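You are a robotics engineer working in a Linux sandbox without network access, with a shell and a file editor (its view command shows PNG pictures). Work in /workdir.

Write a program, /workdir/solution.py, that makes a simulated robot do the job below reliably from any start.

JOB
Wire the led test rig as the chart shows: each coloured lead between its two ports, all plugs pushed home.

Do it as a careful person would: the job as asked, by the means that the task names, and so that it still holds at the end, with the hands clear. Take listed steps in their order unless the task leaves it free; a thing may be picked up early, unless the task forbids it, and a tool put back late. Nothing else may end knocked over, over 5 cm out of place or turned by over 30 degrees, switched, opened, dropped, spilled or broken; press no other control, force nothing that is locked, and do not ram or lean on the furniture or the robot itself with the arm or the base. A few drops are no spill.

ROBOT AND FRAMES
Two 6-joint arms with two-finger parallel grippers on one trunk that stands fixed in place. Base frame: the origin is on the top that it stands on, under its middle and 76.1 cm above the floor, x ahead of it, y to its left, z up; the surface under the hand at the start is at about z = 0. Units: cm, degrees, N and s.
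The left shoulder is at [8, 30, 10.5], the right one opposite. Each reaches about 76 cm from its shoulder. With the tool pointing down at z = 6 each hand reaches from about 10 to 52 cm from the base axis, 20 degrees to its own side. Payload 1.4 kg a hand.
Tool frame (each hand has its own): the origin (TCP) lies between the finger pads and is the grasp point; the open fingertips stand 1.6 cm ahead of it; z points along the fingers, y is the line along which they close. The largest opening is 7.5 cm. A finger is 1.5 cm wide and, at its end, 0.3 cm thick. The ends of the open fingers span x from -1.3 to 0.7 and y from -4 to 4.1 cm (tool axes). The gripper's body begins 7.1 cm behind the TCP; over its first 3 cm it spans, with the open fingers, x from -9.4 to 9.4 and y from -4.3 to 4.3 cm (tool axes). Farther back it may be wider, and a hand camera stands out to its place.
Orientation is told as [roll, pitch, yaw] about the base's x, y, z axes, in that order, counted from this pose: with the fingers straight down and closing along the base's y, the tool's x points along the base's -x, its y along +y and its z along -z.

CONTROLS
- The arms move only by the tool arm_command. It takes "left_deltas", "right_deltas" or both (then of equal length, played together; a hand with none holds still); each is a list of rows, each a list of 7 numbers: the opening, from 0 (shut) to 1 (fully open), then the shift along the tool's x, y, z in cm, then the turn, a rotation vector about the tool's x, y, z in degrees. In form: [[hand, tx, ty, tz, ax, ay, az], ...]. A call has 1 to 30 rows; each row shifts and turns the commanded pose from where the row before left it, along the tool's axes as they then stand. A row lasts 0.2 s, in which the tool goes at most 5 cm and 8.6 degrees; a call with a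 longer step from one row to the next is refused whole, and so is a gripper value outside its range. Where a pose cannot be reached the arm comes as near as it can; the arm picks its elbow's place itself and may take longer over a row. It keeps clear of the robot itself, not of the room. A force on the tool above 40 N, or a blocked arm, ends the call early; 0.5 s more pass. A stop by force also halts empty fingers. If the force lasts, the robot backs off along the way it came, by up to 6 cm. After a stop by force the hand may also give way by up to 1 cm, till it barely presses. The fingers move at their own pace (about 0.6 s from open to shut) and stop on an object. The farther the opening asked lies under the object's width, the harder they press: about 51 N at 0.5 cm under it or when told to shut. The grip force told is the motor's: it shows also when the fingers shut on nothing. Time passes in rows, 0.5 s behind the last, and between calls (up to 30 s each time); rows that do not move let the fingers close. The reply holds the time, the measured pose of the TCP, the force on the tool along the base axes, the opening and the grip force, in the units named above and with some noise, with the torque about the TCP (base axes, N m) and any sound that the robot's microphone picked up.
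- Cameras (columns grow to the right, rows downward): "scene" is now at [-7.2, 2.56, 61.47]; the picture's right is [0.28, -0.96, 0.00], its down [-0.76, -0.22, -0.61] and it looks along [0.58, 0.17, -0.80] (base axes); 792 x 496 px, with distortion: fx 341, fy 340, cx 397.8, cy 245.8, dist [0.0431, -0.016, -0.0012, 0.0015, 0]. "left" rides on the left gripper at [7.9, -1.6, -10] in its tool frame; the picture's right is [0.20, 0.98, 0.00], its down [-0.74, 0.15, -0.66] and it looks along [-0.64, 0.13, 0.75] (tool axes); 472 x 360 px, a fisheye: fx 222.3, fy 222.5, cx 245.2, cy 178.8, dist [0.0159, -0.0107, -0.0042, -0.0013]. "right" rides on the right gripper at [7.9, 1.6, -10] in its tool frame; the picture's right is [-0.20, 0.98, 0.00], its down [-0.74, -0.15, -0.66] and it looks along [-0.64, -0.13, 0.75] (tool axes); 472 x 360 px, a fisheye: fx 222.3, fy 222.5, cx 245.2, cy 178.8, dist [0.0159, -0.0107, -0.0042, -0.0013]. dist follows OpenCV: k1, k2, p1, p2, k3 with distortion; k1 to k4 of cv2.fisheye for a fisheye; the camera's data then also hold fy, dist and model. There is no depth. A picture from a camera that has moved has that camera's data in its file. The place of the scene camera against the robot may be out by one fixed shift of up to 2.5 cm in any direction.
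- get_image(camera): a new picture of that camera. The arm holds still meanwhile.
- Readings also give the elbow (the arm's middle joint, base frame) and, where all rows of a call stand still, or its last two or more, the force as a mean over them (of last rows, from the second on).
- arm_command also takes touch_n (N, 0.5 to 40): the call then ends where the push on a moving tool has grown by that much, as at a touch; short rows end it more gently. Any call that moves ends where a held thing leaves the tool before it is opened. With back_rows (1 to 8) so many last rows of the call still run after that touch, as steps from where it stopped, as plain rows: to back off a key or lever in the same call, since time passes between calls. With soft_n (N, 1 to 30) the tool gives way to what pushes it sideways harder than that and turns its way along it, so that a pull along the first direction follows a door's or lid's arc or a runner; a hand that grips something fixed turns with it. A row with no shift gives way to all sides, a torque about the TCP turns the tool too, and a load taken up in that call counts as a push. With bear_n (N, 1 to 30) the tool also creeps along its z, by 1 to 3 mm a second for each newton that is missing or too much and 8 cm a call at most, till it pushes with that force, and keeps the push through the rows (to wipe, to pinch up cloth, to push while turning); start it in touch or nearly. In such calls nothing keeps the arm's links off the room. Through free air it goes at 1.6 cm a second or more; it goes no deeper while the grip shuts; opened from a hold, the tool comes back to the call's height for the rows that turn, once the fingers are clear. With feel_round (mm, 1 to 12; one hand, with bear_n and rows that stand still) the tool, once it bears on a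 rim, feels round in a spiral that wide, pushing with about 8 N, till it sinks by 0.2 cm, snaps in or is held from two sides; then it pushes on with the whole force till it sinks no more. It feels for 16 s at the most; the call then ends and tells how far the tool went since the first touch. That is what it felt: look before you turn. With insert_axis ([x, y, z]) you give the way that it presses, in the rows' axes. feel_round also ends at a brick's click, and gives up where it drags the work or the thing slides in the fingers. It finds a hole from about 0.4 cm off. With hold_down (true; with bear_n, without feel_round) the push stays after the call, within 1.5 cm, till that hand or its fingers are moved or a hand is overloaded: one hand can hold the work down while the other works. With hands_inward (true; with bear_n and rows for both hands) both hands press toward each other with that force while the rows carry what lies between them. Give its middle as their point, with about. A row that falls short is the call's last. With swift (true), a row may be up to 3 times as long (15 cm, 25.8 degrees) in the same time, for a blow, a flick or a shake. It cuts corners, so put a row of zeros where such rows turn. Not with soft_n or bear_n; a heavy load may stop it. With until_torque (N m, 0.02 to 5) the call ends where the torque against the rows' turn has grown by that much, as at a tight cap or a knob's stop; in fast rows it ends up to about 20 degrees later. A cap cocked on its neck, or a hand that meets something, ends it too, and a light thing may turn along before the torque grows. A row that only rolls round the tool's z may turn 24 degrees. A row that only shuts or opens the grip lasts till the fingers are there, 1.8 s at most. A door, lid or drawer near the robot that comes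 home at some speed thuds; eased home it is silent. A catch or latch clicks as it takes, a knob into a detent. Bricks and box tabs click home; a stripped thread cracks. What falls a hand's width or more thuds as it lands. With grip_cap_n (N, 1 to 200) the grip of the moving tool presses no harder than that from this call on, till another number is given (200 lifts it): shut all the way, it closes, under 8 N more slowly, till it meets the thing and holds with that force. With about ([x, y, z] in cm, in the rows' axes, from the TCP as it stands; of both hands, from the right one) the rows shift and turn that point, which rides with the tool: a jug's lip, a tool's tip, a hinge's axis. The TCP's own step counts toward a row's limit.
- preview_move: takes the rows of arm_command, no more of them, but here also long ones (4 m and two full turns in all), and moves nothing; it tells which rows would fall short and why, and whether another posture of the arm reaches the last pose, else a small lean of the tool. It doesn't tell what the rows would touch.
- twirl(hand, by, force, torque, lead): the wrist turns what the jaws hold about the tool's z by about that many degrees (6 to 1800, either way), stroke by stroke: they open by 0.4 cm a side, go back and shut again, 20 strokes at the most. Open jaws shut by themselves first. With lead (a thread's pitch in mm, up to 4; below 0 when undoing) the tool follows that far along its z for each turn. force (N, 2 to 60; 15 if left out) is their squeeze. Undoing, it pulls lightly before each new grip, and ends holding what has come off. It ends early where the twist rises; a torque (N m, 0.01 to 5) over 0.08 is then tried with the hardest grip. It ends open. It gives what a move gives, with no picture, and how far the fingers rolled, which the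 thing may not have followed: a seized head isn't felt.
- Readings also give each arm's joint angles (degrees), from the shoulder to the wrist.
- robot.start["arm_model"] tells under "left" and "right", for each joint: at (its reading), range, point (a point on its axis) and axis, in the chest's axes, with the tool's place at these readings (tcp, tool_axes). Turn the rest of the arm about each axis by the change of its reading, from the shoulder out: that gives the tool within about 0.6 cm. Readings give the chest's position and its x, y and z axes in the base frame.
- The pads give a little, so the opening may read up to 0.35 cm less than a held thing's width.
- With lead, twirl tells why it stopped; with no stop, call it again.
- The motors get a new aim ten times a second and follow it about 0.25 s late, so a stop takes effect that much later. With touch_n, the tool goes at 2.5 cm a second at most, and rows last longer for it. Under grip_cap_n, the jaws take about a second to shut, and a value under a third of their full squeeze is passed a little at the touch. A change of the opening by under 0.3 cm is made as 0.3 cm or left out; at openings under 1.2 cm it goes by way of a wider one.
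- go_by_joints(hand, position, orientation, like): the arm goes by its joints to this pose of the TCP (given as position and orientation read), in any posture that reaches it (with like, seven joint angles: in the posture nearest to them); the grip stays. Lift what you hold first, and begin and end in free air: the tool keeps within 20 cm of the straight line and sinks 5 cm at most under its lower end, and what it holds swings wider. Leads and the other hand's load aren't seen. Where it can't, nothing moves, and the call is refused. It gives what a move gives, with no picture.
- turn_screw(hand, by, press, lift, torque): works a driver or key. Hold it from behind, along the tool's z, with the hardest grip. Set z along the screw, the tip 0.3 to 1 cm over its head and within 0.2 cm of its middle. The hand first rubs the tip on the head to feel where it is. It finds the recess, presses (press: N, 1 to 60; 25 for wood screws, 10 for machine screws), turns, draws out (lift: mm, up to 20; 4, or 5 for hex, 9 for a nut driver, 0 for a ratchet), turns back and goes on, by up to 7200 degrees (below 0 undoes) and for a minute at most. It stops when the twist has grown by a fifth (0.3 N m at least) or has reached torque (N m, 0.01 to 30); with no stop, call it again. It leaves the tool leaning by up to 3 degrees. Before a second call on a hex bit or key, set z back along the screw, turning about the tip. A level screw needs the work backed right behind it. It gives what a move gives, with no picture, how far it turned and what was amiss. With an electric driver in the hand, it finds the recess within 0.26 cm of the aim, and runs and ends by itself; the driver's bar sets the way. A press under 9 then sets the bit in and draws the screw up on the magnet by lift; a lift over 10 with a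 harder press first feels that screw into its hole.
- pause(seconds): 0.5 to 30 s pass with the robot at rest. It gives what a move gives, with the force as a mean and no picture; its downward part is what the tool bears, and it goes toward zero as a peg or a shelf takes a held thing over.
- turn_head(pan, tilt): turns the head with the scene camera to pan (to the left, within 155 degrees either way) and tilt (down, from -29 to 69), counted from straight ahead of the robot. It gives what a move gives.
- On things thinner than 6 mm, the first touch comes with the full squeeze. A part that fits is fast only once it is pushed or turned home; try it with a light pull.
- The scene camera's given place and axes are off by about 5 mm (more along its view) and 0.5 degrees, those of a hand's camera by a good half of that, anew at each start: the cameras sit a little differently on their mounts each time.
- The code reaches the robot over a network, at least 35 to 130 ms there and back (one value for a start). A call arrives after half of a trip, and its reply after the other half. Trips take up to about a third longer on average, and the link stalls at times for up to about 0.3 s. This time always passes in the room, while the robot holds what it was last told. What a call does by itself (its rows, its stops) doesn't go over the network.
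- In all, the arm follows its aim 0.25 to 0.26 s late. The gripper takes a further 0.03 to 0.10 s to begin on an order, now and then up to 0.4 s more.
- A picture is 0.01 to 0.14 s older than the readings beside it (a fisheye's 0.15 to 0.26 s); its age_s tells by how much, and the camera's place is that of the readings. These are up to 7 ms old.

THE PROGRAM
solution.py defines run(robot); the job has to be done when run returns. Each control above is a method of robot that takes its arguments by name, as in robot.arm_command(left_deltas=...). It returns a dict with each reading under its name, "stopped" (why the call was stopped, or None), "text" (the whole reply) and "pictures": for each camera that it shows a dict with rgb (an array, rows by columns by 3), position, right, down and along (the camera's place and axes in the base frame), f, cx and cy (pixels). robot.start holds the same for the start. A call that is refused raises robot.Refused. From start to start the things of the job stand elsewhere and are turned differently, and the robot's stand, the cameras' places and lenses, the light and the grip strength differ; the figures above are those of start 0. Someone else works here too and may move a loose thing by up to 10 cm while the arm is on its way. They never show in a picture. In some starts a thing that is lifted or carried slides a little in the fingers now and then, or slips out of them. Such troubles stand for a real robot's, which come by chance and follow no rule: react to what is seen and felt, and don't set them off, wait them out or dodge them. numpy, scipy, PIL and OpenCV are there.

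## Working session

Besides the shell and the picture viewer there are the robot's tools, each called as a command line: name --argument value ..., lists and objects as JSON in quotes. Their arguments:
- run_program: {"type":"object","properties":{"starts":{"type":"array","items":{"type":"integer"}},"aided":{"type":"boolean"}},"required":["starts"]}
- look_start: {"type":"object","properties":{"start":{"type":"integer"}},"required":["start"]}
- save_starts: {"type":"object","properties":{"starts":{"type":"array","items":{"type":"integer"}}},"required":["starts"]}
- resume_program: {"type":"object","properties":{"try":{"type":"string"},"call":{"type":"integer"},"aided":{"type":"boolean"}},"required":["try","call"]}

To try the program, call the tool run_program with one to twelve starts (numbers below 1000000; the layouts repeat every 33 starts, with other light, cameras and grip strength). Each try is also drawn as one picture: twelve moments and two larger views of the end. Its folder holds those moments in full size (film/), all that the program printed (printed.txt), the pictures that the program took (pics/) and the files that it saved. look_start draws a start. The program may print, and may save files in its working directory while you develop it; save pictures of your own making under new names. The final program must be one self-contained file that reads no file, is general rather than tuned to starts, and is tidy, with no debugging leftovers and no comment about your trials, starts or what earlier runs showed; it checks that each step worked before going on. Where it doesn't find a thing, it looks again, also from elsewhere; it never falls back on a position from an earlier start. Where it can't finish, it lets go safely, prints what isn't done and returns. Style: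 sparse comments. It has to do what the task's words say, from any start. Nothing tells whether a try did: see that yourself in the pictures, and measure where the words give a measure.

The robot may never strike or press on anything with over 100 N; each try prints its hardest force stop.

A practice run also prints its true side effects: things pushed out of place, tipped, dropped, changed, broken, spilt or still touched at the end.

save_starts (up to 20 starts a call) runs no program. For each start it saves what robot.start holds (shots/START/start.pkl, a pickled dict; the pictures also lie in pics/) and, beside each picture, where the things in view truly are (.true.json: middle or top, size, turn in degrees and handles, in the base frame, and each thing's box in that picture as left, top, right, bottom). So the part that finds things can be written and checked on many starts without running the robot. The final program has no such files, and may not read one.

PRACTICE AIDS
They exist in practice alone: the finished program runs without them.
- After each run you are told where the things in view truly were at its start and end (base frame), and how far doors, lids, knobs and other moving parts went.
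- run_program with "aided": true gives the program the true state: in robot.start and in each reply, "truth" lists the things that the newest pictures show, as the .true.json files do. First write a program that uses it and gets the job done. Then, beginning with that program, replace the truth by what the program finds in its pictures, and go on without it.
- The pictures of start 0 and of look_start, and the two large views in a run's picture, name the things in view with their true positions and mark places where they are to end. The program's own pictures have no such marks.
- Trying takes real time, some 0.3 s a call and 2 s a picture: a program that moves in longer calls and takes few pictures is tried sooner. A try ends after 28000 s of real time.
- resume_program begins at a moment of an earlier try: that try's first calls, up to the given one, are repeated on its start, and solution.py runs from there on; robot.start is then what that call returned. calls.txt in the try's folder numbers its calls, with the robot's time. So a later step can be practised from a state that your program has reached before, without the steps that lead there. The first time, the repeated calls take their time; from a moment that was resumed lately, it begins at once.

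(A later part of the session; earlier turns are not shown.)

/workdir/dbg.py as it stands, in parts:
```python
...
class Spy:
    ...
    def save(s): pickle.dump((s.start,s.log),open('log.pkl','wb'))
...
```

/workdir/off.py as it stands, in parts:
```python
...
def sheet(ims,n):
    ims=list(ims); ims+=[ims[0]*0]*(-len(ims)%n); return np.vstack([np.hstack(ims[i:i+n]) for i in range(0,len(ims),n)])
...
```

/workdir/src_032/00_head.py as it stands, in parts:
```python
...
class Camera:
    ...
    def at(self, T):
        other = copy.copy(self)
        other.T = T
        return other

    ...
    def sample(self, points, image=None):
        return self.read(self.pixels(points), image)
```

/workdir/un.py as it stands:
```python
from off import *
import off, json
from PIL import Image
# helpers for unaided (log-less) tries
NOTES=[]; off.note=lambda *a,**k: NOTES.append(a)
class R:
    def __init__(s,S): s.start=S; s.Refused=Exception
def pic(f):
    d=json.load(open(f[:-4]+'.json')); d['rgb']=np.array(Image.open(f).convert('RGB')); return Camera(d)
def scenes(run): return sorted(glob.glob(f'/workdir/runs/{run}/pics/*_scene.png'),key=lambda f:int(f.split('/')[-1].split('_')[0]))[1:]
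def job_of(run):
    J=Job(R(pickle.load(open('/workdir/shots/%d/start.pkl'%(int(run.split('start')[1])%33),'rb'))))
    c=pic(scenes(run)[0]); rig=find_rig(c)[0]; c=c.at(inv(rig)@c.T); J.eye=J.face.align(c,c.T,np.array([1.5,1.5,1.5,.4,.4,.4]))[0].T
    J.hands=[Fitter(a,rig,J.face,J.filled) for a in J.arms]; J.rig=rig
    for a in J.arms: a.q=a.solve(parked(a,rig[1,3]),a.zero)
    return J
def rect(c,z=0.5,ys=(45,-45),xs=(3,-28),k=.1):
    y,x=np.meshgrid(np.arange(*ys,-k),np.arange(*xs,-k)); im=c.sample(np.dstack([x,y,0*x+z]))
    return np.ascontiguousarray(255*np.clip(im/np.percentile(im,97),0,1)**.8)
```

```bash
cd /workdir && sed -n 560,1000p solution.py
```

```text
            moved[:, 2] = BODY + FRONT * np.abs(plug_axis(moved)[:, 2])
            return moved

        def score(steps, n):
            far = np.sum((steps / (doubt + 1e-9)) ** 2, 1)
            return self.contrast(colour, plugs(steps), max(3.0 * 0.7 ** n, 1.0)).mean(1) - 0.01 * far
        step, clear = climb(score, np.zeros(5), doubt)
        return plugs(step[None])[0], clear

    def fit_cable(self, colour, guess):
        """The piece of cable beside the guess that shows best, and how clearly."""
        aside = np.linspace(-1, 1, 21)
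        pieces = guess + np.outer(aside, np.r_[plug_frame(guess)[:3, 1], 0, 0])
        clear = self.ridge(colour, pieces) - 0.1 * aside ** 2
        return pieces[clear.argmax()], clear.max()

    def follow(self, colour, plug, steps):
        """The likeliest ways of a cable from this plug backward, a piece for each STEP, and their scores up to each piece."""
        paths = (flat(plug) - np.outer([0, STEP, 2 * STEP], np.r_[plug_axis(flat(plug)), 0, 0]))[None]
        scores, bends = np.zeros((1, 3)), np.linspace(-30, 30, 9)
        for _ in range(steps):
            parent, bend = np.repeat(np.arange(len(paths)), len(bends)), np.tile(bends, len(paths))
            pieces = paths[parent, -1] + np.outer(bend, [0, 0, 0, 1, 0])
            pieces[:, :3] -= STEP * unit(plug_axis(pieces) + plug_axis(paths[parent, -1]))
            fresh = (pieces[:, 0] < -1) & (np.linalg.norm(paths[parent, :-2, :2] - pieces[:, None, :2], axis=-1).min(1) > STEP)
            total = scores[parent, -1] + np.clip(self.ridge(colour, pieces), 0, 0.4) * fresh - 0.07 - (bend / 50) ** 2
            order = np.argsort(-total)
            cells = np.rint(pieces[order] / [0.2, 0.2, 1, 10, 1])
            keep = order[np.sort(np.unique(cells, axis=0, return_index=True)[1])[:150]]
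            paths = np.concatenate([paths[parent[keep]], pieces[keep, None]], 1)
            scores = np.c_[scores[parent[keep]], total[keep]]
        return paths, scores

    def trace(self, colour, plug, steps=16):
        """The lead from this plug backward, as far as it shows."""
        paths, scores = self.follow(colour, plug, steps)
        best, last = np.unravel_index(scores.argmax(), scores.shape)
        return paths[best, :max(last + 1, 3)]

    def far_end(self, colour, port):
        """Where the lead from this port ends, as far as it shows, told as the plug that would lie there."""
        ray = seated(port)[:3] - [1, 0, 0] - self.eye
        path = self.trace(colour, np.r_[self.eye - ray * self.eye[2] / ray[2], 0, 0], 52)
        return np.r_[path[-3, :3], path[-3, 3] % 360 - 180, 0] if len(path) * STEP > 0.7 * CABLE else None

    def find_plugs(self, colour):
        """What may be a plug of this colour on the table, the clearest first: a thick body with a cable at one end only."""
        around = np.array([[2.2 * np.cos(a), 2.2 * np.sin(a), -BODY] for a in np.radians(np.arange(0, 360, 15))])

        def score(plugs, n):
            edges = np.minimum(self.contrast(colour, plugs, max(2.0 * 0.8 ** n, 1.2)), 0.5)
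            return (edges.mean(1) + 0.5 * np.min([part.mean(1) for part in np.split(edges, [5, 10, 16], 1)], 0)
                    + 0.3 * np.minimum(self.shows(colour, along_plug(plugs, [-0.8, 0, 0.8])), 0.8).mean(1))

        x, y = np.meshgrid(np.arange(-31, -0.5, 0.2), np.arange(3 - BENCH_SIDE, BENCH_SIDE - 3, 0.2))
        solid = cv2.morphologyEx(self.shows(colour, np.dstack([x, y, 0 * x + BODY])), cv2.MORPH_OPEN, np.ones((4, 4)))
        solid = blur(cv2.morphologyEx(solid, cv2.MORPH_TOPHAT, np.ones((15, 15))), 2)
        peaks = np.argwhere((solid == cv2.dilate(solid, np.ones((7, 7)))) & (solid > 0.2))
        found = []
        for i, j in sorted(peaks, key=lambda p: -solid[tuple(p)])[:30]:
            starts = np.array([[x[i, j], y[i, j], BODY, heading, 0] for heading in range(-90, 90, 15)])
            plug, clear = climb(score, starts, np.array([0.5, 0.5, 0, 10, 0]), 5)
            ways = np.array([plug, np.r_[along_plug(plug[None], [FRONT + BACK])[0, 0], plug[3] % 360 - 180, 0]])
            cable = (np.array([self.follow(colour, way, 9)[1].max() / 9 for way in ways]) + 0.05 * plug_axis(ways)[:, 0]
                     + 0.3 * np.minimum(self.shows(colour, along_plug(ways, [-1.9, -2.4, -2.9])), 0.6).mean(1))
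            plug = ways[cable.argmax()]
            clear += 0.6 * np.ptp(cable) - max(0.5 - self.camera.sample(plug[:3] + around, self.bare).mean(), 0)
            if along_plug(plug[None], [BACK, TIP])[..., 0].max() < 0.8 and abs(plug[1]) < BENCH_SIDE - 4:
                found.append((plug, clear))
        found.sort(key=lambda f: -f[1])
        spines = along_plug(np.reshape([plug for plug, _ in found], (-1, 5)), np.arange(-3, 3.1, 0.5))
        return [f for i, f in enumerate(found) if np.all(np.linalg.norm(spines[:i] - f[0][:3], axis=-1) > 0.9)]

    def things(self, colours, own=None):
        """An image of the leads of these colours; own is a colour and a traced part of its lead that is left out."""
        image = np.zeros_like(self.bare)
        for colour in colours:
            part = cv2.morphologyEx(self.like[colour], cv2.MORPH_TOPHAT, np.ones((15, 15)))
            if own and own[0] == colour:
                scale = self.camera.f[0] / np.linalg.norm(own[1][0, :3] - self.eye)
                for line, width in ((along_plug(own[1][:1], [BACK, FRONT])[0], 2.1), (own[1][:, :3] - [0, 0, 0.4], 1.3)):
                    cv2.polylines(part, [np.int32(self.camera.pixels(line) * 8)], False, 0, int(width * scale), shift=3)
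            image = np.maximum(image, part)
        return image


OUTER_EDGE = np.array([(0.77, 5.7, -4.27), (0.81, 4.41, -1.21), (0.59, 4.08, 1.73)])
INNER_EDGE = np.array([(-2.55, 3.75, -1.27), (-0.77, 3.75, 1.06), (0.03, 3.75, 1.73)])
OPENING = 2.2
HAND_LINES = np.array([[(-0.8, 1.5, 1.1), (-5.4, 1.8, -5)], [(-0.8, 0, 1.1), (-5.4, 0, -5)], [(0.6, 1.5, 1.7), (0.8, 1.9, -1.2)],
                       [(0.8, 1.9, -1.2), (0.8, 4.3, -7.1)], [(-9.4, 4.3, -7.1), (9.4, 4.3, -7.1)]])
HAND_POINTS = np.vstack([np.linspace(a, b, 15) * [1, side, 1] for a, b in HAND_LINES for side in (1, -1)])


def clearance(pose, filled):
    """How much room the gripper leaves to the boxes and to the plugs in them, on the hand's way down to this pose."""
    x, y, z = apply(pose @ tool_frame([0, 0, 0], TILT), HAND_POINTS).T
    room = np.max([-x, z - BOX_HEIGHT, np.abs(y) - BOX_SIDES.max()], 0)
    for port in filled:
        room = np.minimum(room, np.maximum(np.hypot(np.minimum(x + 3.1, 0), y - PORT_Y[port]), z - PORT_Z) - BODY)
    return room.min()


def finger_fit(cameras, shifts, reach):
    """How well the edges of the open fingers show, with the cameras shifted so in the tool's frame."""
    total = 0
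    for edge, out in ((OUTER_EDGE, 1), (INNER_EDGE, -1)):
        line = np.vstack([np.linspace(a, b, 6) for a, b in zip(edge, edge[1:])])
        for side in (1, -1):
            points, step = line * [1, side, 1] - shifts[:, None], np.array([0, out * side * reach, 0])
            for camera in cameras:
                light = blur(camera.rgb.mean(2), 0.6)
                inner, outer = camera.sample(points - step, light), camera.sample(points + step, light)
                total = total + (outer - inner).mean(1) / light.std()
    return total / len(cameras) / 4


def find_mount(cameras):
    """Where a hand camera sits in the tool's frame, from pictures of its open fingers."""
    shift, _ = climb(lambda shifts, n: finger_fit(cameras, shifts, max(0.3 * 0.7 ** n, 0.06)), np.zeros(3), np.full(3, 0.3), 9)
    return frame(shift) @ cameras[0].T


class Hand:
    """An arm with its camera. Its poses are true ones in the rig frame: level at the working tilt, x ahead.

    The readings are off by what each joint is off; that is learned from every look at the boxes."""

    LEVEL = inv(tool_frame([0, 0, 0], TILT))
    DOUBT = np.r_[0.7, 0.7, 0.7, 3, 3, 3, 1.5, 1.5, 0.3, 0.4, 0.3, 0.3, 0.3]
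    NOISE = np.r_[0.2, 0.12, 0.12, 0.3, 0.5, 0.5]

    def __init__(self, arm, rig, face, filled):
        self.arm, self.rig, self.face, self.filled = arm, rig, face, filled
        self.mount = inv(self.LEVEL) @ arm.mount
        self.normal, self.sum = np.diag(self.DOUBT ** -2.0), np.zeros(len(self.DOUBT))
        self.last = (arm.q, np.zeros(6))

    def causes(self, q):
        """How joint offsets, the rig's true place and the camera's seat show in the tool's pose."""
        T, J = self.arm.forward(q)
        A = np.c_[J, np.zeros((6, 7))]
        A[:3, 6:9], A[5, 9], A[:3, 10:] = np.eye(3), 1, T[:3, :3]
        A[:3, 9] = np.radians(np.cross([0, 0, 1], T[:3, 3] - self.rig[:3, 3]))
        return A

    def error(self, q):
        recent = self.last[1] * np.exp(-np.sum((q - self.last[0]) ** 2) / 25 ** 2)
        return self.causes(q) @ np.linalg.solve(self.normal, self.sum) + recent

    @property
    def pose(self):
        return inv(self.rig) @ nudged(self.arm.pose, self.error(self.arm.q)) @ self.LEVEL

    def reading(self, pose):
        """The tool's pose as it will be read when the hand is at this one."""
        T = self.rig @ pose @ inv(self.LEVEL)
        return nudged(T, -self.error(self.arm.solve(T, self.arm.zero)))

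    def go(self, *poses, **how):
        self.arm.move(*map(self.reading, poses), **how)

    def travel(self, pose):
        self.arm.travel(self.reading(pose), self.rig[1, 3])

    def reaches(self, *poses):
        return min(self.arm.margin(self.reading(pose), self.rig[1, 3]) for pose in poses)

    def hides(self, eye, point):
        """Whether the gripper, its camera or the shoulder stands on the line from the eye to the point."""
        parts = np.vstack([apply(self.pose @ inv(self.LEVEL), [[0, 0, -2], [0, 0, -9], [5, 0, -9], [9, 0, -10]]),
                           apply(inv(self.rig), self.arm.points[1] * [1, 1, 0.6])]) - eye
        sizes, beside = np.array([3, 6, 4, 4, 12]), np.linalg.norm(np.cross(parts, unit(point - eye)), axis=1)
        return np.any((beside < sizes) & (np.linalg.norm(parts, axis=1) > 2 * sizes))

    def snap(self):
        side = self.arm.side
        return Camera(self.arm.robot.get_image(camera=side)["pictures"][side]).at(self.pose @ self.mount)

    def seat(self, cameras):
        """Finds how the camera sits on the hand, from pictures of the open fingers."""
        self.mount = inv(self.LEVEL) @ find_mount([c.at(self.arm.mount) for c in cameras])

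    def correct(self, camera, q):
        """Learns from a picture whose true pose is known, taken at these joint angles."""
        A = self.causes(q)
        error = gap(self.arm.forward(q)[0], self.rig @ camera.T @ inv(self.mount) @ inv(self.LEVEL))
        weighed = A.T / self.NOISE ** 2 * (1 if np.abs(q - self.last[0]).max() > 3 or not self.sum.any() else 0.1)
        self.normal, self.sum = self.normal + weighed @ A, self.sum + weighed @ error
        self.last = (q, error - A @ np.linalg.solve(self.normal, self.sum))

    def look(self, *hidden):
        """A new picture, placed by the boxes if enough marks on them agree."""
        guess, spread = self.snap(), np.array([0.7, 0.7, 0.7, 1.5, 1.5, 1.5])
        best = (0, guess)
        for y, z in ((0, 0), (1.5, 0), (-1.5, 0), (0, 1.5), (0, -1.5)):
            camera, marks = self.face.align(guess.at(frame([0, y, z]) @ guess.T), guess.T, spread, {*self.filled, *hidden})
            step = np.abs(gap(guess.T @ inv(self.mount), camera.T @ inv(self.mount)))
            if marks > max(best[0], 4) and step[:3].max() < 2.2 and step[3:].max() < 6:
                best = (marks, camera)
            if best[0] >= 8:
                break
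        marks, camera = best
        if marks:
            self.correct(camera, self.arm.q)
        return camera


GRIP = np.array([1.05, 0, -1.08])
LOW = 2.2


def parked(arm, middle):
    """Out of the scene camera's way, yet clear of the wall beside a bench whose middle is at this y."""
    return tool_frame([27, max(arm.sign * 36.5, middle + 11 - BENCH_SIDE), 18], TILT)


def over(plug, height=0.0, skew=0):
    """The hand's pose for taking a plug or a piece of cable, so much higher and turned against it."""
    return frame(plug[:3] + [0, 0, height], turn([0, 0, plug[3] + skew])) @ frame(-GRIP)


def flip(skew):
    """Shutting fingers turn what they take into line with them, one way round or the other."""
    return 180 * (abs(skew) > 90)


def raised(pose, height):
    return frame([0, 0, height]) @ pose


class Fitter(Hand):
    """A hand that takes plugs up and sets them into ports; held is the plug's frame in the hand."""

    FREE = np.array([0.3, 0.06, 0.1, 2.0, 1.5, 1.5])
    TOUCHING = np.array([0.08, 0.06, 0.08, 2.0, 1.5, 1.5])
    PUSHES = ((6, 0), (12, 0), (16, 0), (16, 4), (16, 8), (16, -4), (16, -8), (24, -4), (24, 0), (24, 5), (30, 0))
    HOME = 1.4
    SNAG = 14
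    held, misses, cramped = frame(GRIP), 0, False

    def park(self):
        arm, middle = self.arm, self.rig[1, 3]
        arm.opening = 0
        arm.travel(parked(arm, middle), middle)
        if arm.stopped:
            arm.move(nudged(arm.pose, np.array([max(34 - arm.pose[0, 3], 0), 0, 5, 0, 0, 0])))
            arm.travel(parked(arm, middle), middle)
        arm.sync()

    def leave(self):
        """Lets go, rises and parks."""
        if self.arm.opening < OPENING:
            self.arm.grip(OPENING)
        here = self.pose
        back = 1.5 * (here[0, 3] > -7)
        self.go(here @ frame([-back / 3, 0, 2.5]), raised(here, max(13.5 - here[2, 3], 3)) @ frame([-back, 0, 0]), pace=2)
        self.park()

    def within_reach(self, step):
        """As much of this step from where the hand stands as the arm has room for."""
        step = np.array(step)
        return next((share * step for share in (1, 0.6, 0.3) if self.reaches(self.pose @ frame(share * step)) > 0), 0 * step)

    def bear(self, point, force):
        """From now on this point of the hand presses with this force."""
        self.arm.load = self.arm.strain(apply(self.LEVEL, point), self.rig[:3, :3] @ force)

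    @property
    def headroom(self):
        """How high the shut fingers keep over a thing: higher after misses, lest they shove it aside as they open."""
        return LOW + 0.3 * min(self.misses, 2)

    def hover(self, thing, skew, entry):
        """A look at the thing from above the place where the fingers will come down."""
        self.travel(over(thing, 11, skew) @ frame(entry))
        self.go(over(thing, 6, skew) @ frame(entry))
        return View(self.look())

    def descend(self, thing, skew, entry):
        """Goes down at the entry and in under the hanging cables; shut fingers let none in between them."""
        low = over(thing, self.headroom, skew)
        self.go(*[low @ frame(entry + [0, 0, z]) for z in (4, -0.3) if entry.any()], low, pace=2)

    def sight_plug(self, colour, plug, skew, entry):
        """Brings the hand down over the plug and measures how it lies."""
        view = self.hover(plug, skew, entry)
        plug, clear = view.fit_plug(colour, plug, np.array([0.6, 0.6, 0, 6, 8]))
        if clear > 0.12:
            self.descend(flat(plug), skew, entry)
            view = View(self.look())
            plug, clear = view.fit_plug(colour, plug, np.array([0.15, 0.3, 0, 3, 4]))
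        return flat(plug) if clear > 0.12 else None

    def sight_cable(self, colour, piece, skew, entry):
        view = self.hover(piece, skew, entry)
        piece, clear = view.fit_cable(colour, piece)
        if clear < 0.1:
            return None
        self.descend(piece, skew, entry)
        return piece

    def straddle(self, plug, skew, height):
        """Opens the fingers just above the thing and lowers them on both sides of it."""
        above = over(plug, self.headroom - 0.4, skew)
        self.go(above, pace=2)
        self.arm.settle(self.reading(above), np.zeros(3), np.array([0.3, 0.12, 0.2, 3, 3, 2]), 2)
        self.arm.grip(OPENING)
        self.go(over(plug, height, skew), pace=0.7)

    def measure_hold(self, plug, skew=0):
        """The fingers have set the plug's side and heading; its place along them and its rise are as it lay."""
        self.look()
        held = inv(self.pose) @ plug_frame(plug)
        rise = np.degrees(np.arcsin((held[:3, :3] @ turn([0, 0, skew]))[2, 0]))
        self.held = frame(held[:3, 3] * [1, 0, 1], turn([0, -rise, 0]) @ turn([0, 0, flip(skew)]))

    def holds(self):
        return 1.0 < self.arm.width < 1.3

    def take_plug(self, plug, skew):
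        """The cable often props a plug up: it is pressed flat in a light grip before it is held fast."""
        self.straddle(plug, skew, 0.3)
        self.arm.grip(0, squeeze=3)
        self.bear(GRIP, [0, 0, -9])
        self.arm.glide(self.arm.aims([self.reading(over(plug, -0.1, skew))], 3)[-1], 9)
        self.arm.grip(0)
        self.measure_hold(plug, skew)
        self.held[2, 3] = min(self.held[2, 3], GRIP[2])  # as high as it can sit with the fingertips on the table
        self.arm.ease()
        self.misses = 0 if self.holds() else self.misses + 1
        return self.holds()

    def take_cable(self, piece, skew):
        self.straddle(piece, skew, -0.3)
        self.arm.grip(0)
        return self.arm.width < 0.6

    def carry(self, *poses):
        """Stops where the lead catches on something."""
        self.go(*poses, pace=2.5, touch_n=self.SNAG)
        return not self.arm.stopped

    def put(self, low):
        return self.carry(raised(low, max(self.pose[2, 3] - low[2, 3], 1.2)), low)

    def at_port(self, port, depth, y=0.0, z=0.0):
        """The hand's pose with the pin's tip so deep in the port and so far off its middle."""
        return frame(PORTS[port] + [depth - TIP, y, z]) @ inv(self.held)

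    @property
    def tip(self):
        return apply(self.held, [TIP, 0, 0])

    def miss(self, port):
        return apply(self.pose, self.tip) - PORTS[port]

    def aim(self, port, start):
        if self.arm.adrift:
            self.arm.sync()
        self.look(port)
        self.go(self.at_port(port, *start), pace=1)
        for _ in range(2):
            self.look(port)
            if np.all(np.abs(self.miss(port) - start) < [0.4, 0.12, 0.2]):
                break
            self.arm.settle(self.reading(self.at_port(port, *start)), apply(self.LEVEL, self.tip), self.FREE, 2)

    def feel(self, port, aside, span, drift):
        """Sets the pin lightly on the ring above the hole and strokes down, allowing for its drift on the way to the ring.

        Tells whether it caught in the hole, and how far from where it was meant to it touched."""
        arm, start = self.arm, [aside, span] - drift * [0.5, 0.7]
        self.aim(port, (-0.8, *start))
        self.go(self.at_port(port, 0.3, *start), pace=0.3)
        lag, caught = arm.lag.copy(), False
        self.bear(self.tip, [3, 0, 0])
        arm.play([arm.q + arm.lead(0)] * 2)
        self.look(port)
        touch = now = self.miss(port)
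        for _ in range(3):
            if now[2] < span - 0.35 or abs(now[1] - aside) > 0.25:
                arm.trim(self.reading(self.at_port(port, now[0], aside, span)), apply(self.LEVEL, self.tip), self.TOUCHING)
                now = self.miss(port)
        for z in np.arange(span - 0.1, -span - 0.35, -0.2):
            arm.trim(self.reading(self.at_port(port, now[0], aside, z)), apply(self.LEVEL, self.tip), self.TOUCHING)
            now = self.miss(port)
            caught = z < 0 and (now[0] > touch[0] + 0.2 or now[2] > z + 0.3)
            if caught:
                break
        arm.lag, arm.load = lag, np.zeros(6)
        return caught, np.clip(touch - [0, *start], -1.3, 1.3)

    def push(self, port, least, pushes=PUSHES):
        """Pushes along the port's axis till the plug snaps home, unless it goes less far than least.

        A plug that sits askew in the fingers jams, so it is then rocked about its tip.
        The push is cramped where the fingers come so near the box that they may have stopped it short."""
        arm, sounds, start = self.arm, self.arm.robot.sounds, self.miss(port)
        snaps, strain = sounds.count("snap"), arm.strain(apply(self.LEVEL, self.tip), self.rig[:3, 0])
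        level = self.at_port(port, self.HOME, *start[1:])
        lead = arm.aims([self.reading(level)], 3)[-1] - arm.solve(self.reading(level), arm.q)
        for force, rise in pushes:
            rest = lead + arm.solve(self.reading(level @ frame(self.tip, turn([0, -rise, 0])) @ frame(-self.tip)), arm.q)
            most = max(f for f in range(force + 1) if np.linalg.norm(gap(arm.pose, arm.forward(rest + f * strain)[0])[:3]) < 17.5)
            arm.play([rest + most * strain] * 2)
            went, home = self.miss(port) - start, sounds.count("snap") > snaps
            inside = np.abs(went[1:]).max() < 1.2 and (force != 12 or went[0] > least)
            if home or not inside:
                break
        self.cramped = self.pose[0, 3] > -1.8
        arm.ease()
        return home, home or inside

    def insert(self, port):
        """Tells whether the plug is home, and whether it is in the port at all.

        A touch that comes early or late shows that the plug has slid along the fingers."""
        drift = np.zeros(3)
        for aside, span in ((0, 0.35), (0, 0.45), (0, 0.6), (0.2, 0.6), (-0.2, 0.6)):
            caught, drift = self.feel(port, aside, span, drift[1:])
            if caught and self.holds():
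                home, inside = self.push(port, 0.4)
                if inside:
                    return home, inside
            self.held = frame([-drift[0], 0, 0]) @ self.held
            self.go(frame([-1.5, 0, 0]) @ self.pose, self.at_port(port, -1.8), pace=1)
            if not self.holds():
                break
        return False, False

    def press(self, port, gently):
        """Takes hold of a plug that sits in its port and pushes it; tells whether it snapped home."""
        plug = seated(port) + [-0.4, 0, -0.15, 0, 3]
        self.travel(over(plug, 8))
        self.go(over(plug, 3))
        self.look()
        self.straddle(plug, 0, -0.2)
        self.arm.grip(0)
        self.measure_hold(plug)
        return self.holds() and self.push(port, -1, self.PUSHES[:4 if gently else None])[0]
```

```bash
cd /workdir && sed -n 1000,1430p solution.py
```

```text
        return self.holds() and self.push(port, -1, self.PUSHES[:4 if gently else None])[0]


def course(first, second):
    """Where a lead between these plugs comes to lie, seen from above."""
    plugs = np.array([first, second])
    a, d = along_plug(plugs, [-2.3])[:, 0, :2]
    b, c = [a, d] - plug_axis(plugs)[:, :2] * np.sqrt(max(CABLE ** 2 - (a - d) @ (a - d), 1)) / 1.65
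    t = np.linspace(0, 1, 30)[:, None]
    return np.vstack([first[:2], (1 - t) ** 3 * a + 3 * t * (1 - t) * ((1 - t) * b + t * c) + t ** 3 * d, second[:2]])


def cover(curve, plug, width=2.0):
    """How likely a cable along the curve is to be in the way of fingers that take the plug."""
    return np.exp(-cdist(curve, along_plug(plug[None], [-1.5, -0.5, 0.5])[0, :, :2], "sqeuclidean").min() / width ** 2)


def snare(curve, plug, port):
    """How likely a plug taken from inside a hanging lead to a port outside it is to pull that lead tight round itself."""
    left, right = curve[[0, -1], 1]
    inside = cv2.pointPolygonTest(np.float32(curve), (min(plug[0], -2), plug[1]), False) > 0
    return 2 * ((left - right) / CABLE) ** 4 if inside and not right < PORT_Y[port] < left else 0


def landing(first, second, port):
    """Where the second plug of a lead is drawn to when the first is put into this port, and how likely it is to tangle."""
    side = np.sign(second[1] - first[1])
    away, ahead, heading = side * (first[1] - PORT_Y[port]), -FRONT - first[0], side * second[3]
    drag = np.array([[-1.2, -0.48, -0.62, -0.09], [0.6, -0.28, 0.13, 0.03], [-15, 4.7, 4, 0.65]])
    x, aside, turned = drag @ [1, min(away, 7), ahead, heading]
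    y = PORT_Y[port] + side * min(side * (second[1] - PORT_Y[port]) + aside, 18)
    return np.array([min(x, -TIP), y, BODY, side * np.clip(turned, -40, 90), 0]), np.clip((-away - 2.5) / 2.5, 0, 1.5)


def plan(loose, wired, reachable):
    """The colour, plug and port to begin with, in the order of the loose leads that buries the fewest plugs."""
    hanging = {colour: course(*map(seated, ports)) for colour, ports in CHART.items()}
    lying = {colour: course(*ends) for colour, ends in loose.items()}
    ways = {colour: [] for colour in loose}
    for colour, ends in loose.items():
        for (first, second), (port, last) in itertools.product(itertools.permutations(ends), itertools.permutations(CHART[colour])):
            drawn, tangle = landing(first, second, port)
            crossed = (second[1] - first[1]) * (PORT_Y[last] - PORT_Y[port]) < 0
            own = (tangle + cover(course(seated(port), drawn)[:12], drawn) + 0.3 * crossed + 0.2 * (drawn[3] / 60) ** 2
                   + 0.5 * (not reachable(first, port)) + 0.4 * (not reachable(drawn, last)))
            hook = abs(PORT_Y[last] - PORT_Y[port]) / 60
            after = {other: 0.7 * (cover(curve, first) + cover(curve, drawn)) + hook * (cdist(curve, lying[colour]).min() < 1)
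                     + 0.6 * cover(curve[[0, 1, -2, -1]], drawn) + snare(curve, first, port) + snare(curve, drawn, last)
                     for other, curve in hanging.items()}
            before = {other: cover(curve, first, 1.5) + 0.4 * cover(curve, drawn) for other, curve in lying.items() if other != colour}
            ways[colour].append((own, after, before, first, port))

    @functools.lru_cache(None)
    def best(done):
        return min(((own + sum(after[other] for other in done) + sum(before[other] for other in set(before) - done)
                     + best(done | {colour})[0], (colour, first, port))
                    for colour in loose if colour not in done for own, after, before, first, port in ways[colour]),
                   key=lambda way: way[0], default=(0, None))
    return best(frozenset(wired))[1]


class LooseEnd:
    """A plug on the table, its cable as far as that shows, and what lies and hangs round them."""

    FOOT = np.array(list(itertools.product(np.linspace(-1.2, 0.2, 5), np.linspace(-1.15, 1.15, 7), [-0.2])))
    SHAFT = np.array(list(itertools.product(np.linspace(-3.2, 0.6, 9), (-0.5, 0, 0.5), [0])))

    def __init__(self, view, colour, plug, filled):
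        self.view, self.colour, self.plug, self.filled = view, colour, plug, filled
        paths = [view.trace(colour, plug + [0, 0, 0, turned, 0]) for turned in (0, 30, -30)]
        self.path = paths[0] if len(paths[0]) > 8 else max(paths, key=len)
        self.anchors = [along_plug(seated(port)[None], [BACK])[0, 0] for port in CHART[colour] if port in filled]
        loose = {PORT_COLOUR[port] for port in PORT_COLOUR if port not in filled} - {colour if self.anchors else None}
        self.lying = view.things(loose, (colour, self.path))
        self.hanging = view.things({PORT_COLOUR[port] for port in filled}, (colour, self.path))

    def overhead(self, points):
        """How clearly a cable from a port shows over each of these places, and how high it hangs there."""
        x, y = points[:, 0], points[:, 1]
        z = np.clip(4.9 + 0.25 * x, 0.3, PORT_Z)
        shown = np.max([self.view.camera.sample(np.c_[x, y, z * share], self.hanging) for share in (0.85, 1.1)], 0)
        behind = (np.abs(y[:, None] - PORT_Y[list(self.filled)]) < 0.6).any(1) & (x > -6)
        return np.minimum(np.maximum(shown, behind), 0.6), z

    def crowd(self, piece, skew=0):
        """How clearly something else shows on the table where the fingers would stand."""
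        foot = apply(plug_frame(piece + [0, 0, 0, skew, 0]), self.FOOT)
        shown, z = self.overhead(foot)
        return min(max(self.view.camera.sample(foot, self.lying).max(), (shown * (z < 2)).max()), 0.6)

    def entry(self, hand, piece, skew):
        """The cost and the place, in the hand's axes, at which the fingers can come down past the hanging cables."""
        best = (0.6, np.zeros(3))
        for back, aside in itertools.product((0, 1.5, 3, 5), (0, 1, -1, 2, -2, 3, -3)):
            cost, offset = 0.025 * back + 0.05 * abs(aside), np.array([-back, aside, 0])
            if cost < best[0]:
                shown, z = self.overhead(apply(plug_frame(piece + [0, 0, 0, skew, 0]), self.SHAFT + offset))
                cost += (shown * (z >= 2)).max()
                low = over(piece, LOW, skew) @ frame(offset)
                if cost < best[0] and clearance(low, self.filled) > 0.3 and hand.reaches(low) > 0:
                    best = (cost, offset)
        return best

    def grasps(self):
        """Each way to take the plug or its cable: its cost, the length of lead ahead of it, the piece and the skew."""
        for i, piece in enumerate(self.path[:13 if self.anchors else None]):
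            faint = 0 if i == 0 else max(0.25 - self.view.ridge(self.colour, piece[None])[0], 0)
            for skew in (0, 20, -20, 180, 160, -160) if i == 0 else (0, 25, -25, 45, -45, 180, 145, -145) * (i > 2):
                askew = abs(abs(skew) - flip(skew)) / 150 + flip(skew) / 400
                yield 2 * self.crowd(piece, skew) + 3 * faint + 0.03 * i + askew, i * STEP, piece, skew

    def spring(self, spot):
        """How far a plug laid here would spring away: a lead with one end in a port rests with the other splayed beside it."""
        if not self.anchors:
            return abs(spot[3]) / 100 + max(spot[0] + 8, 0) / 4
        aside, back = spot[1] - self.anchors[0][1], -3.5 - spot[0]
        crossed = aside * (self.plug[1] - self.anchors[0][1]) < -2 * abs(aside)
        return max(4.5 + 0.7 * back - abs(aside), 0) / 6 + abs(np.sign(aside) * min(7 * back, 60) - spot[3]) / 200 + 0.5 * crossed

    def spots(self, piece, length):
        """Each place to draw the plug to by this piece of its lead: its cost, the plug there and the piece there."""
        chord = unit(self.plug[:3] - piece[:3]) if length else plug_axis(piece)
        headings = (0, 35, -35, 85, -85) if length < 4 else piece[3:4]
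        for x, y, heading in itertools.product(np.arange(-12, 8, 1.5), range(-10, 11), headings):
            move = np.array([x, y, 0.0])
            there, ahead = np.r_[piece[:3] + move, heading, 0], move @ chord
            aside = move - ahead * chord
            if length < 4:
                spot = np.r_[there[:3] + length * plug_axis(there), heading, 0]
            else:
                spot = self.plug + np.r_[ahead * chord + aside * np.exp(-length / 10), 0, 0]
            slack = min([CABLE - length - np.linalg.norm(there[:3] - anchor) for anchor in self.anchors], default=CABLE)
            if -21 < spot[0] < -5 and np.linalg.norm(spot[:2] - self.plug[:2]) > 2.5 and slack > 2:
                crossing = self.overhead(np.linspace(piece[:3], there[:3], 20))[0].max()
                roof = self.overhead(apply(plug_frame(spot), self.SHAFT))[0].max()
                effort = 0.02 * abs(ahead) + 0.015 * (1 + length / 4) * (np.linalg.norm(aside) + 2 * max(ahead, 0))
                yield 2 * self.crowd(spot) + 0.6 * (crossing + roof) + effort + self.spring(spot), spot, there


class Lost(Exception):
    """The rig can't be made out."""


class Job:
    CLEAR, FAINT, CROWDED = 0.8, 0.4, 0.4
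    TRIES, PRESSES = 18, 8

    def __init__(self, robot):
        self.robot, self.face = Link(robot), Face()
        self.arms, self.hands = [Arm(self.robot, side) for side in ("left", "right")], []
        self.filled, self.home, self.short, self.tried, self.doubtful = set(), set(), set(), set(), []
        self.tries, self.fetches, self.presses, self.checks = (collections.Counter() for _ in range(4))
        self.failed, self.tugged, self.unseen = [], [], []
        self.rears, self.pops, self.last_port = {}, 0, 0

    def picture(self):
        return Camera(self.robot.get_image(camera="scene")["pictures"]["scene"])

    def locate(self):
        """The rig's frame and the scene camera's pose in it."""
        for pan, tilt in ((0, 50), (12, 45), (-12, 45), (0, 58)):
            self.robot.turn_head(pan=pan, tilt=tilt)
            camera = self.picture()
            rig, clear = find_rig(camera)
            if clear > 3:
                camera = camera.at(inv(rig) @ camera.T)
                return rig, self.face.align(camera, camera.T, np.array([1.5, 1.5, 1.5, 0.4, 0.4, 0.4]))[0].T
        raise Lost("the row of ports was not found")

    def survey_view(self, hand, y):
        """A picture of the boxes from about this place along them, with its true pose."""
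        spread = np.array([1.5, 1.2, 1.2, 3.5, 3, 3])
        poses = [frame([x, y + aside, z], turn([0, pitch, 0]))
                 for x, aside, z, pitch in ((-8, 0, 12.5, -20), (-6, 1, 12.5, -15), (-5, -1, 12.5, -12), (-4.5, 0, 13.5, -4))]
        for pose in sorted(poses, key=lambda pose: hand.reaches(pose) < 0):
            hand.travel(pose)
            guess = hand.snap()
            camera, marks = self.face.align(search_ports(guess, spread), guess.T, spread, reaches=(0.6, 0.4, 0.3))
            if marks >= 5:
                return camera, hand.arm.q
        raise Lost(f"the {hand.arm.side} hand's camera did not find the ports")

    def survey(self):
        for arm in self.arms:
            arm.move(tool_frame([39, arm.sign * 29.5, 16], 8), tool_frame([34, arm.sign * 30, 18], 20), parked(arm, 11))
            arm.sync()
        rig, self.eye = self.locate()
        self.hands, cameras = [Fitter(arm, rig, self.face, self.filled) for arm in self.arms], []
        for hand in self.hands:
            views = [self.survey_view(hand, hand.arm.sign * y) for y in (8, 25)]
            hand.seat([camera for camera, _ in views])
            for camera, q in views:
                hand.correct(camera, q)
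                cameras.append(camera)
            hand.park()
        self.face.learn(cameras)

    @staticmethod
    def near(places, colour, point):
        return sum(other == colour and np.linalg.norm(place[:2] - point[:2]) < 1.5 for other, place in places)

    def free(self, colour):
        return sorted(set(CHART[colour]) - self.filled)

    def candidates(self, view, colour):
        """What may be this lead's loose plugs, each with how clearly it shows, the clearest first."""
        anchors = PORTS[[port for port in CHART[colour] if port in self.filled]]
        found = [(clear - 0.25 * self.near(self.unseen, colour, plug), plug) for plug, clear in view.find_plugs(colour)
                 if not any(hand.hides(view.eye, plug[:3]) for hand in self.hands)
                 and np.all(cdist(anchors, plug[None, :3]) < CABLE + 4)]
        found.sort(key=lambda f: -f[0])
        return found[:len(self.free(colour))]

    def search(self, colour, found):
        """Looks for a plug of this lead with a hand's camera, from along the row of boxes, first where one may lie."""
        likely = found[0][1][1] if found and found[0][0] > self.FAINT else PORT_Y[list(CHART[colour])].mean()
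        for y in np.clip(likely + np.array([0, 12, -12, 24, -24]), -36, 36)[:3 if self.tries[colour] < 6 else None]:
            pose = frame([-11, y, 13], turn([0, 15, 0]))
            hand = max(self.hands, key=lambda hand: hand.reaches(pose))
            hand.travel(pose)
            view = View(hand.look())
            hand.park()
            found = found + [(clear, plug) for clear, plug in self.candidates(view, colour) if abs(plug[1] - y) < 12]
            clear, plug = max(found, key=lambda f: f[0], default=(0, None))
            if clear > self.CLEAR:
                break
        return plug if clear > self.FAINT else None

    def choose(self, view):
        """The next lead's colour, with the plug to take and its port; a lead is finished before another is begun."""
        left = [colour for colour in CHART if self.free(colour) and self.tries[colour] < self.TRIES]
        if not left:
            return None
        turns = min(self.tries[colour] // 6 for colour in left)
        found = {colour: self.candidates(view, colour) for colour in left if self.tries[colour] // 6 == turns}
        ends = {colour: [plug for clear, plug in found[colour] if clear > self.CLEAR] for colour in found}
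        begun = [colour for colour in ends if len(self.free(colour)) == 1]
        whole = {colour: plugs for colour, plugs in ends.items() if len(plugs) == 2}
        if whole and not begun:
            return plan(whole, [colour for colour in CHART if not self.free(colour)], self.reachable)
        colour = (begun or list(ends))[0]
        plug = ends[colour][0] if ends[colour] else self.search(colour, found[colour])
        return colour, plug, min(self.free(colour), key=lambda port: 0 if plug is None else abs(PORT_Y[port] - plug[1]))

    def hand_for(self, low, *goals):
        """The hand that best reaches down to this pose and on to the goals, if there is room for it."""
        if clearance(low, self.filled) < 0.3:
            return None
        ease = [hand.reaches(low, raised(low, 10), *goals) for hand in self.hands]
        return self.hands[int(np.argmax(ease))] if max(ease) > 3 else None

    def reachable(self, plug, port):
        return self.hand_for(over(plug), over(seated(port))) is not None

    def spot_for(self, hand, end, piece, length, skew, port):
        """The cost and the hand's pose at the best place to which it can draw the plug, best one with the port in reach."""
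        best = (np.inf, None)
        for cost, spot, there in sorted(end.spots(piece, length), key=lambda spot: spot[0]):
            if cost >= best[0]:
                break
            low = over(there, 0, flip(skew))
            if clearance(low, self.filled) > 0.3 and hand.reaches(low) > 3:
                best = min(best, (cost + 0.5 * (not self.reachable(spot, port)), low), key=lambda way: way[0])
        return best

    def way_to_fetch(self, end, port):
        grasps = [(cost + 0.6 * self.near(self.tugged, end.colour, piece), length, piece, skew)
                  for cost, length, piece, skew in end.grasps()]
        best, tried = (np.inf, None), set()
        for cost, length, piece, skew in sorted(grasps, key=lambda grasp: grasp[0]):
            hand = cost < best[0] and (length, flip(skew)) not in tried and self.hand_for(over(piece, 0, skew))
            if hand:
                tried.add((length, flip(skew)))
                more, low = self.spot_for(hand, end, piece, length, skew, port)
                cost += end.entry(hand, piece, skew)[0] + more
                best = min(best, (cost, (hand, piece, length, skew, low)), key=lambda way: way[0])
        return best[1]

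    def way_to_wire(self, end, port):
        """The cost of taking the plug as it lies, with the hand and the skew for that."""
        hands = {skew: self.hand_for(over(end.plug, 0, skew), over(seated(port))) for skew in (0, 20, -20)}
        cost, hand, skew = min(((end.crowd(end.plug, skew) + 0.3 * end.entry(hand, end.plug, skew)[0] + abs(skew) / 200, hand, skew)
                                for skew, hand in hands.items() if hand), key=lambda way: way[0], default=(np.inf, None, 0))
        return cost + 0.25 * self.near(self.failed, end.colour, end.plug), hand, skew

    def fetch(self, end, hand, piece, length, skew, low):
        """Draws a plug into the open, by its body or by a free piece of its cable."""
        self.tugged.append((end.colour, piece))
        self.fetches[end.colour] += 1
        seen = (hand.sight_cable if length else hand.sight_plug)(end.colour, piece, skew, end.entry(hand, piece, skew)[1])
        if seen is None:
            self.unseen.append((end.colour, end.plug))
        elif (hand.take_cable if length else hand.take_plug)(seen, skew):
            if hand.carry(raised(hand.pose, 1) @ frame(hand.within_reach([-1.5 if abs(skew) < 90 else 0, 0, 0]))):
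                hand.put(low)
        hand.leave()

    def wire(self, end, hand, skew, port):
        """Takes the plug up, out the way that the fingers came in, and sets it into the port."""
        self.failed.append((end.colour, end.plug))
        self.fetches[end.colour], entry = 0, end.entry(hand, end.plug, skew)[1]
        plug = hand.sight_plug(end.colour, end.plug, skew, entry)
        if plug is None:
            self.unseen.append((end.colour, end.plug))
        elif hand.take_plug(plug, skew):
            ahead = end.crowd(np.r_[along_plug(plug[None], [2])[0, 0], plug[3:]]) > self.CROWDED
            out = hand.within_reach(entry - [3.5 if ahead else 2.3, 0, 0])
            way = [hand.pose @ frame(step) for step in (out * [0.5, 0.5, 0] + [0, 0, 0.4], out + [0, 0, 1.3], out + [0, 0, 6.5])]
            if hand.carry(*way, hand.at_port(port, -2, z=3.5), hand.at_port(port, -2, z=0.3)):
                home, inside = hand.insert(port)
                self.record(port, home, inside, hand.cramped)
                self.tried.add(port)
                if not inside:
                    self.lay_down(hand, end.view, port)
            elif hand.holds():
                hand.go(raised(hand.pose, way[-1][2, 3] - hand.pose[2, 3]), *way[::-1], pace=2)
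        hand.leave()

    def lay_down(self, hand, view, port):
        """Backs away from the port with the plug and lays it on a free place near it."""
        if hand.holds():
            hand.go(frame([-4.5, 0, 0]) @ hand.pose, pace=1)
            plug = flat(seated(port)) - [6, 0, 0, 0, 0]
            low = self.spot_for(hand, LooseEnd(view, PORT_COLOUR[port], plug, self.filled), plug, 0, 0, port)[1]
            hand.put(over(plug) if low is None else low)

    def record(self, port, home, inside, cramped):
        if not inside or port in self.short:
            self.rears.pop(port, None)
        for ports, member in ((self.home, home), (self.filled, inside), (self.short, home and cramped)):
            (ports.add if member else ports.discard)(port)
        if home:
            for places in (self.failed, self.tugged, self.unseen):
                places[:] = [place for place in places if place[0] != PORT_COLOUR[port]]

    def press(self, view, port, gently=False):
        """Pushes a plug home with a new grip; one that still won't go is drawn out again."""
        hand, was_home = max(self.hands, key=lambda hand: hand.reaches(over(seated(port)))), port in self.home
        self.presses[port] += 1
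        home, inside = hand.press(port, gently), hand.holds()
        if was_home and (home or not inside):
            self.pops = min(self.pops + 1, self.robot.sounds.count("pop"))
        stuck = inside and not (home or was_home) and self.presses[port] % 2 == 0
        self.record(port, inside and (home or was_home), inside and not stuck, hand.cramped)
        if stuck:
            self.tried.add(port)
            self.lay_down(hand, view, port)
        hand.leave()

    def moved(self, view, port):
        """Whether a plug that has snapped in may be short, no longer shows, or shows farther out than it did at first."""
        rear = view.rear(port)
        (mm, _), share = match(self.rears.setdefault(port, rear)[7:-7], rear)
        return port in self.short or view.in_port(port) < 0.3 or (mm > 1 and share > 0.85)

    def suspect(self, view):
        """A port whose plug isn't known to be home: it hasn't snapped in, or a plug was heard popping out."""
        self.filled.update(port for port in self.tried if view.in_port(port) > 0.55)
        self.tried.clear()
        pops = self.robot.sounds.count("pop")
        if pops <= self.pops:
            self.doubtful = []
        elif not self.doubtful:
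            self.doubtful = sorted(self.home, key=lambda port: (view.in_port(port) > 0.48, abs(port - self.last_port)))
        if len(self.doubtful) == 1:
            self.pops = pops
        if self.doubtful:
            return self.doubtful.pop(0)
        return min((port for port in self.filled - self.home if self.presses[port] < self.PRESSES), default=None)

    def attempt(self, view, colour, plug, port):
        """Wires the plug if it lies free, else draws it into the open, as also one that shows only by its cable."""
        shows = plug is not None
        if not shows and len(self.free(colour)) == 1:
            plug = view.far_end(colour, *self.filled.intersection(CHART[colour]))
        self.tries[colour] += 1 if plug is not None else 3
        if plug is not None:
            end, self.last_port = LooseEnd(view, colour, plug, self.filled), port
            cost, hand, skew = self.way_to_wire(end, port) if shows else (np.inf, None, 0)
            way = None if hand and (cost < self.CROWDED or self.fetches[colour] >= 2) else self.way_to_fetch(end, port)
            if way:
                self.fetch(end, *way)
            elif hand:
                self.wire(end, hand, skew, port)
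            else:
                self.unseen += 2 * [(colour, plug)]

    def step(self):
        """Looks at the table and does the next thing; tells whether there was any."""
        view = View(self.picture().at(self.eye))
        moved = [port for port in self.home if self.moved(view, port) and self.checks[port] < 2]
        port = self.suspect(view)
        if port is not None:
            self.press(view, port)
            return True
        if moved:
            self.checks[moved[0]] += 1
            self.press(view, moved[0], gently=self.checks[moved[0]] == 1)
            return True
        choice = self.choose(view)
        if choice is None:
            return False
        self.attempt(view, *choice)
        return True

    def work(self):
        for _ in range(4):
            try:
                while self.step():
                    pass
                return
            except self.robot.Refused as refusal:
                print("A move was refused:", refusal)
                for hand in self.hands:
                    hand.leave()


def run(robot):
    job = Job(robot)
    try:
        job.survey()
        job.work()
    except (Lost, robot.Refused) as trouble:
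        print("Stopped:", trouble)
        for arm in job.arms:
            arm.grip(OPENING)
    for port in sorted(set(PORT_COLOUR) - job.home):
        print(f"Not done: the {PORT_COLOUR[port]} lead is not home in port {port + 1} from the left.")
    if len(job.home) == len(PORTS):
        print("All plugs are home.")
```

```bash
cd /workdir && cat > uc.py <<'E'
from un import *
ims=[]
for run in sorted(glob.glob('/workdir/runs/033_start*'))[:12]:
    run=run.split('/')[-1]; J=job_of(run); c=pic(scenes(run)[0]).at(J.eye)
    y,z=np.meshgrid(np.arange(40,-40,-.16),np.arange(46,6,-.16))
    im=c.sample(np.dstack([0*y+float(sys.argv[1]),y,z])); im=np.ascontiguousarray(255*np.clip(im/np.percentile(im,97),0,1)**.8)
    cv2.putText(im,run[-4:]+' %.1f %.1f'%tuple(J.rig[:2,3]),(3,240),0,.5,(255,0,0),1); ims.append(im)
save('b',sheet(ims,3))
E
python3 uc.py 12; cat shots/0/*scene*.true.json shots/0/pics/*scene*.true.json 2>/dev/null | head -c 2500
```

```text
{"time_s": 0.0, "things": [{"name": "black test lead", "centre": [26.9, 41.1, 0.3], "corners": [[35.0, 40.4, 0.6], [21.7, 44.8, 0.2], [20.6, 41.8, 0.2], [33.4, 36.1, 0.6]], "top_z": 0.6, "box": [282, 229, 311, 265]}, {"name": "black test plug", "centre": [37.4, 39.5, 0.6], "size": [1.3, 1.3, 5.0], "yaw": -111.0, "tilt": 90, "foot_top_z": [0.0, 1.3], "box": [296, 216, 313, 230]}, {"name": "black test plug", "centre": [35.8, 35.2, 0.6], "size": [1.3, 1.3, 5.0], "yaw": -111.0, "tilt": 90, "foot_top_z": [0.0, 1.3], "box": [310, 225, 327, 239]}, {"name": "red test lead", "centre": [22.6, 32.8, 0.3], "corners": [[30.5, 31.2, 0.6], [18.0, 37.1, 0.2], [16.6, 34.1, 0.2], [28.3, 27.1, 0.6]], "top_z": 0.6, "box": [285, 252, 339, 301]}, {"name": "red test plug", "centre": [32.8, 29.9, 0.6], "size": [1.3, 1.3, 5.0], "yaw": -119.0, "tilt":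 90, "foot_top_z": [0.0, 1.3], "box": [325, 239, 343, 254]}, {"name": "red test plug", "centre": [30.5, 25.9, 0.6], "size": [1.3, 1.3, 5.0], "yaw": -119.0, "tilt": 90, "foot_top_z": [0.0, 1.3], "box": [337, 251, 356, 266]}, {"name": "orange test lead", "centre": [25.4, 22.3, 0.3], "corners": [[33.4, 21.1, 0.6], [21.0, 26.3, 0.2], [19.3, 23.2, 0.2], [31.4, 16.9, 0.6]], "top_z": 0.6, "box": [328, 252, 387, 306]}, {"name": "orange test plug", "centre": [35.8, 20.0, 0.6], "size": [1.3, 1.3, 5.0], "yaw": -116.0, "tilt": 90, "foot_top_z": [0.0, 1.3], "box": [371, 239, 387, 254]}, {"name": "orange test plug", "centre": [33.8, 15.8, 0.6], "size": [1.3, 1.3, 5.0], "yaw": -116.0, "tilt": 90, "foot_top_z": [0.0, 1.3], "box": [386, 250, 403, 265]}, {"name": "blue test lead", "centre": [27.4, 13.3, 0.3], "corners": [[35.3, 11.4, 0.6], [22.6, 17.5, 0.2], [21.4, 14.7, 0.2], [33.0, 7.4, 0.6]], "top_z": 0.6, "box": [371, 256, 431, 308]}, {"name": "blue test plug", "centre": [37.5, 10.1, 0.6], "size": [1.3, 1.3, 5.0], "yaw": -120.0, "tilt": 90, "foot_top_z": [0.0, 1.3], "box": [415, 243, 431, 258]}, {"name": "blue test plug", "centre": [35.2, 6.1, 0.6], "size": [1.3, 1.3, 5.0], "yaw": -120.0, "tilt": 90, "foot_top_z": [0.0, 1.3], "box": [430, 255, 447, 270]}, {"name": "yellow test lead", "centre": [23.3, 3.3, 0.3], "corners": [[31.2, 1.8, 0.6], [18.9, 7.4, 0.2], [17.1, 4.3, 0.2], [29.1, -2.3, 0.6]], "top_z": 0.6, "box": [413, 281, 473, 341]}, {"name": "yellow test plug", "centre": [33.5, 0.6, 0.6], "size": [1.3, 1.3, 5.0], "yaw": -117.0, "tilt": 90, "foot_top_z": [0.0, 1.3], "box": [453, 267, 469, 283]}, {"name": "yellow test plug", "centre": [31.4, -3.
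```

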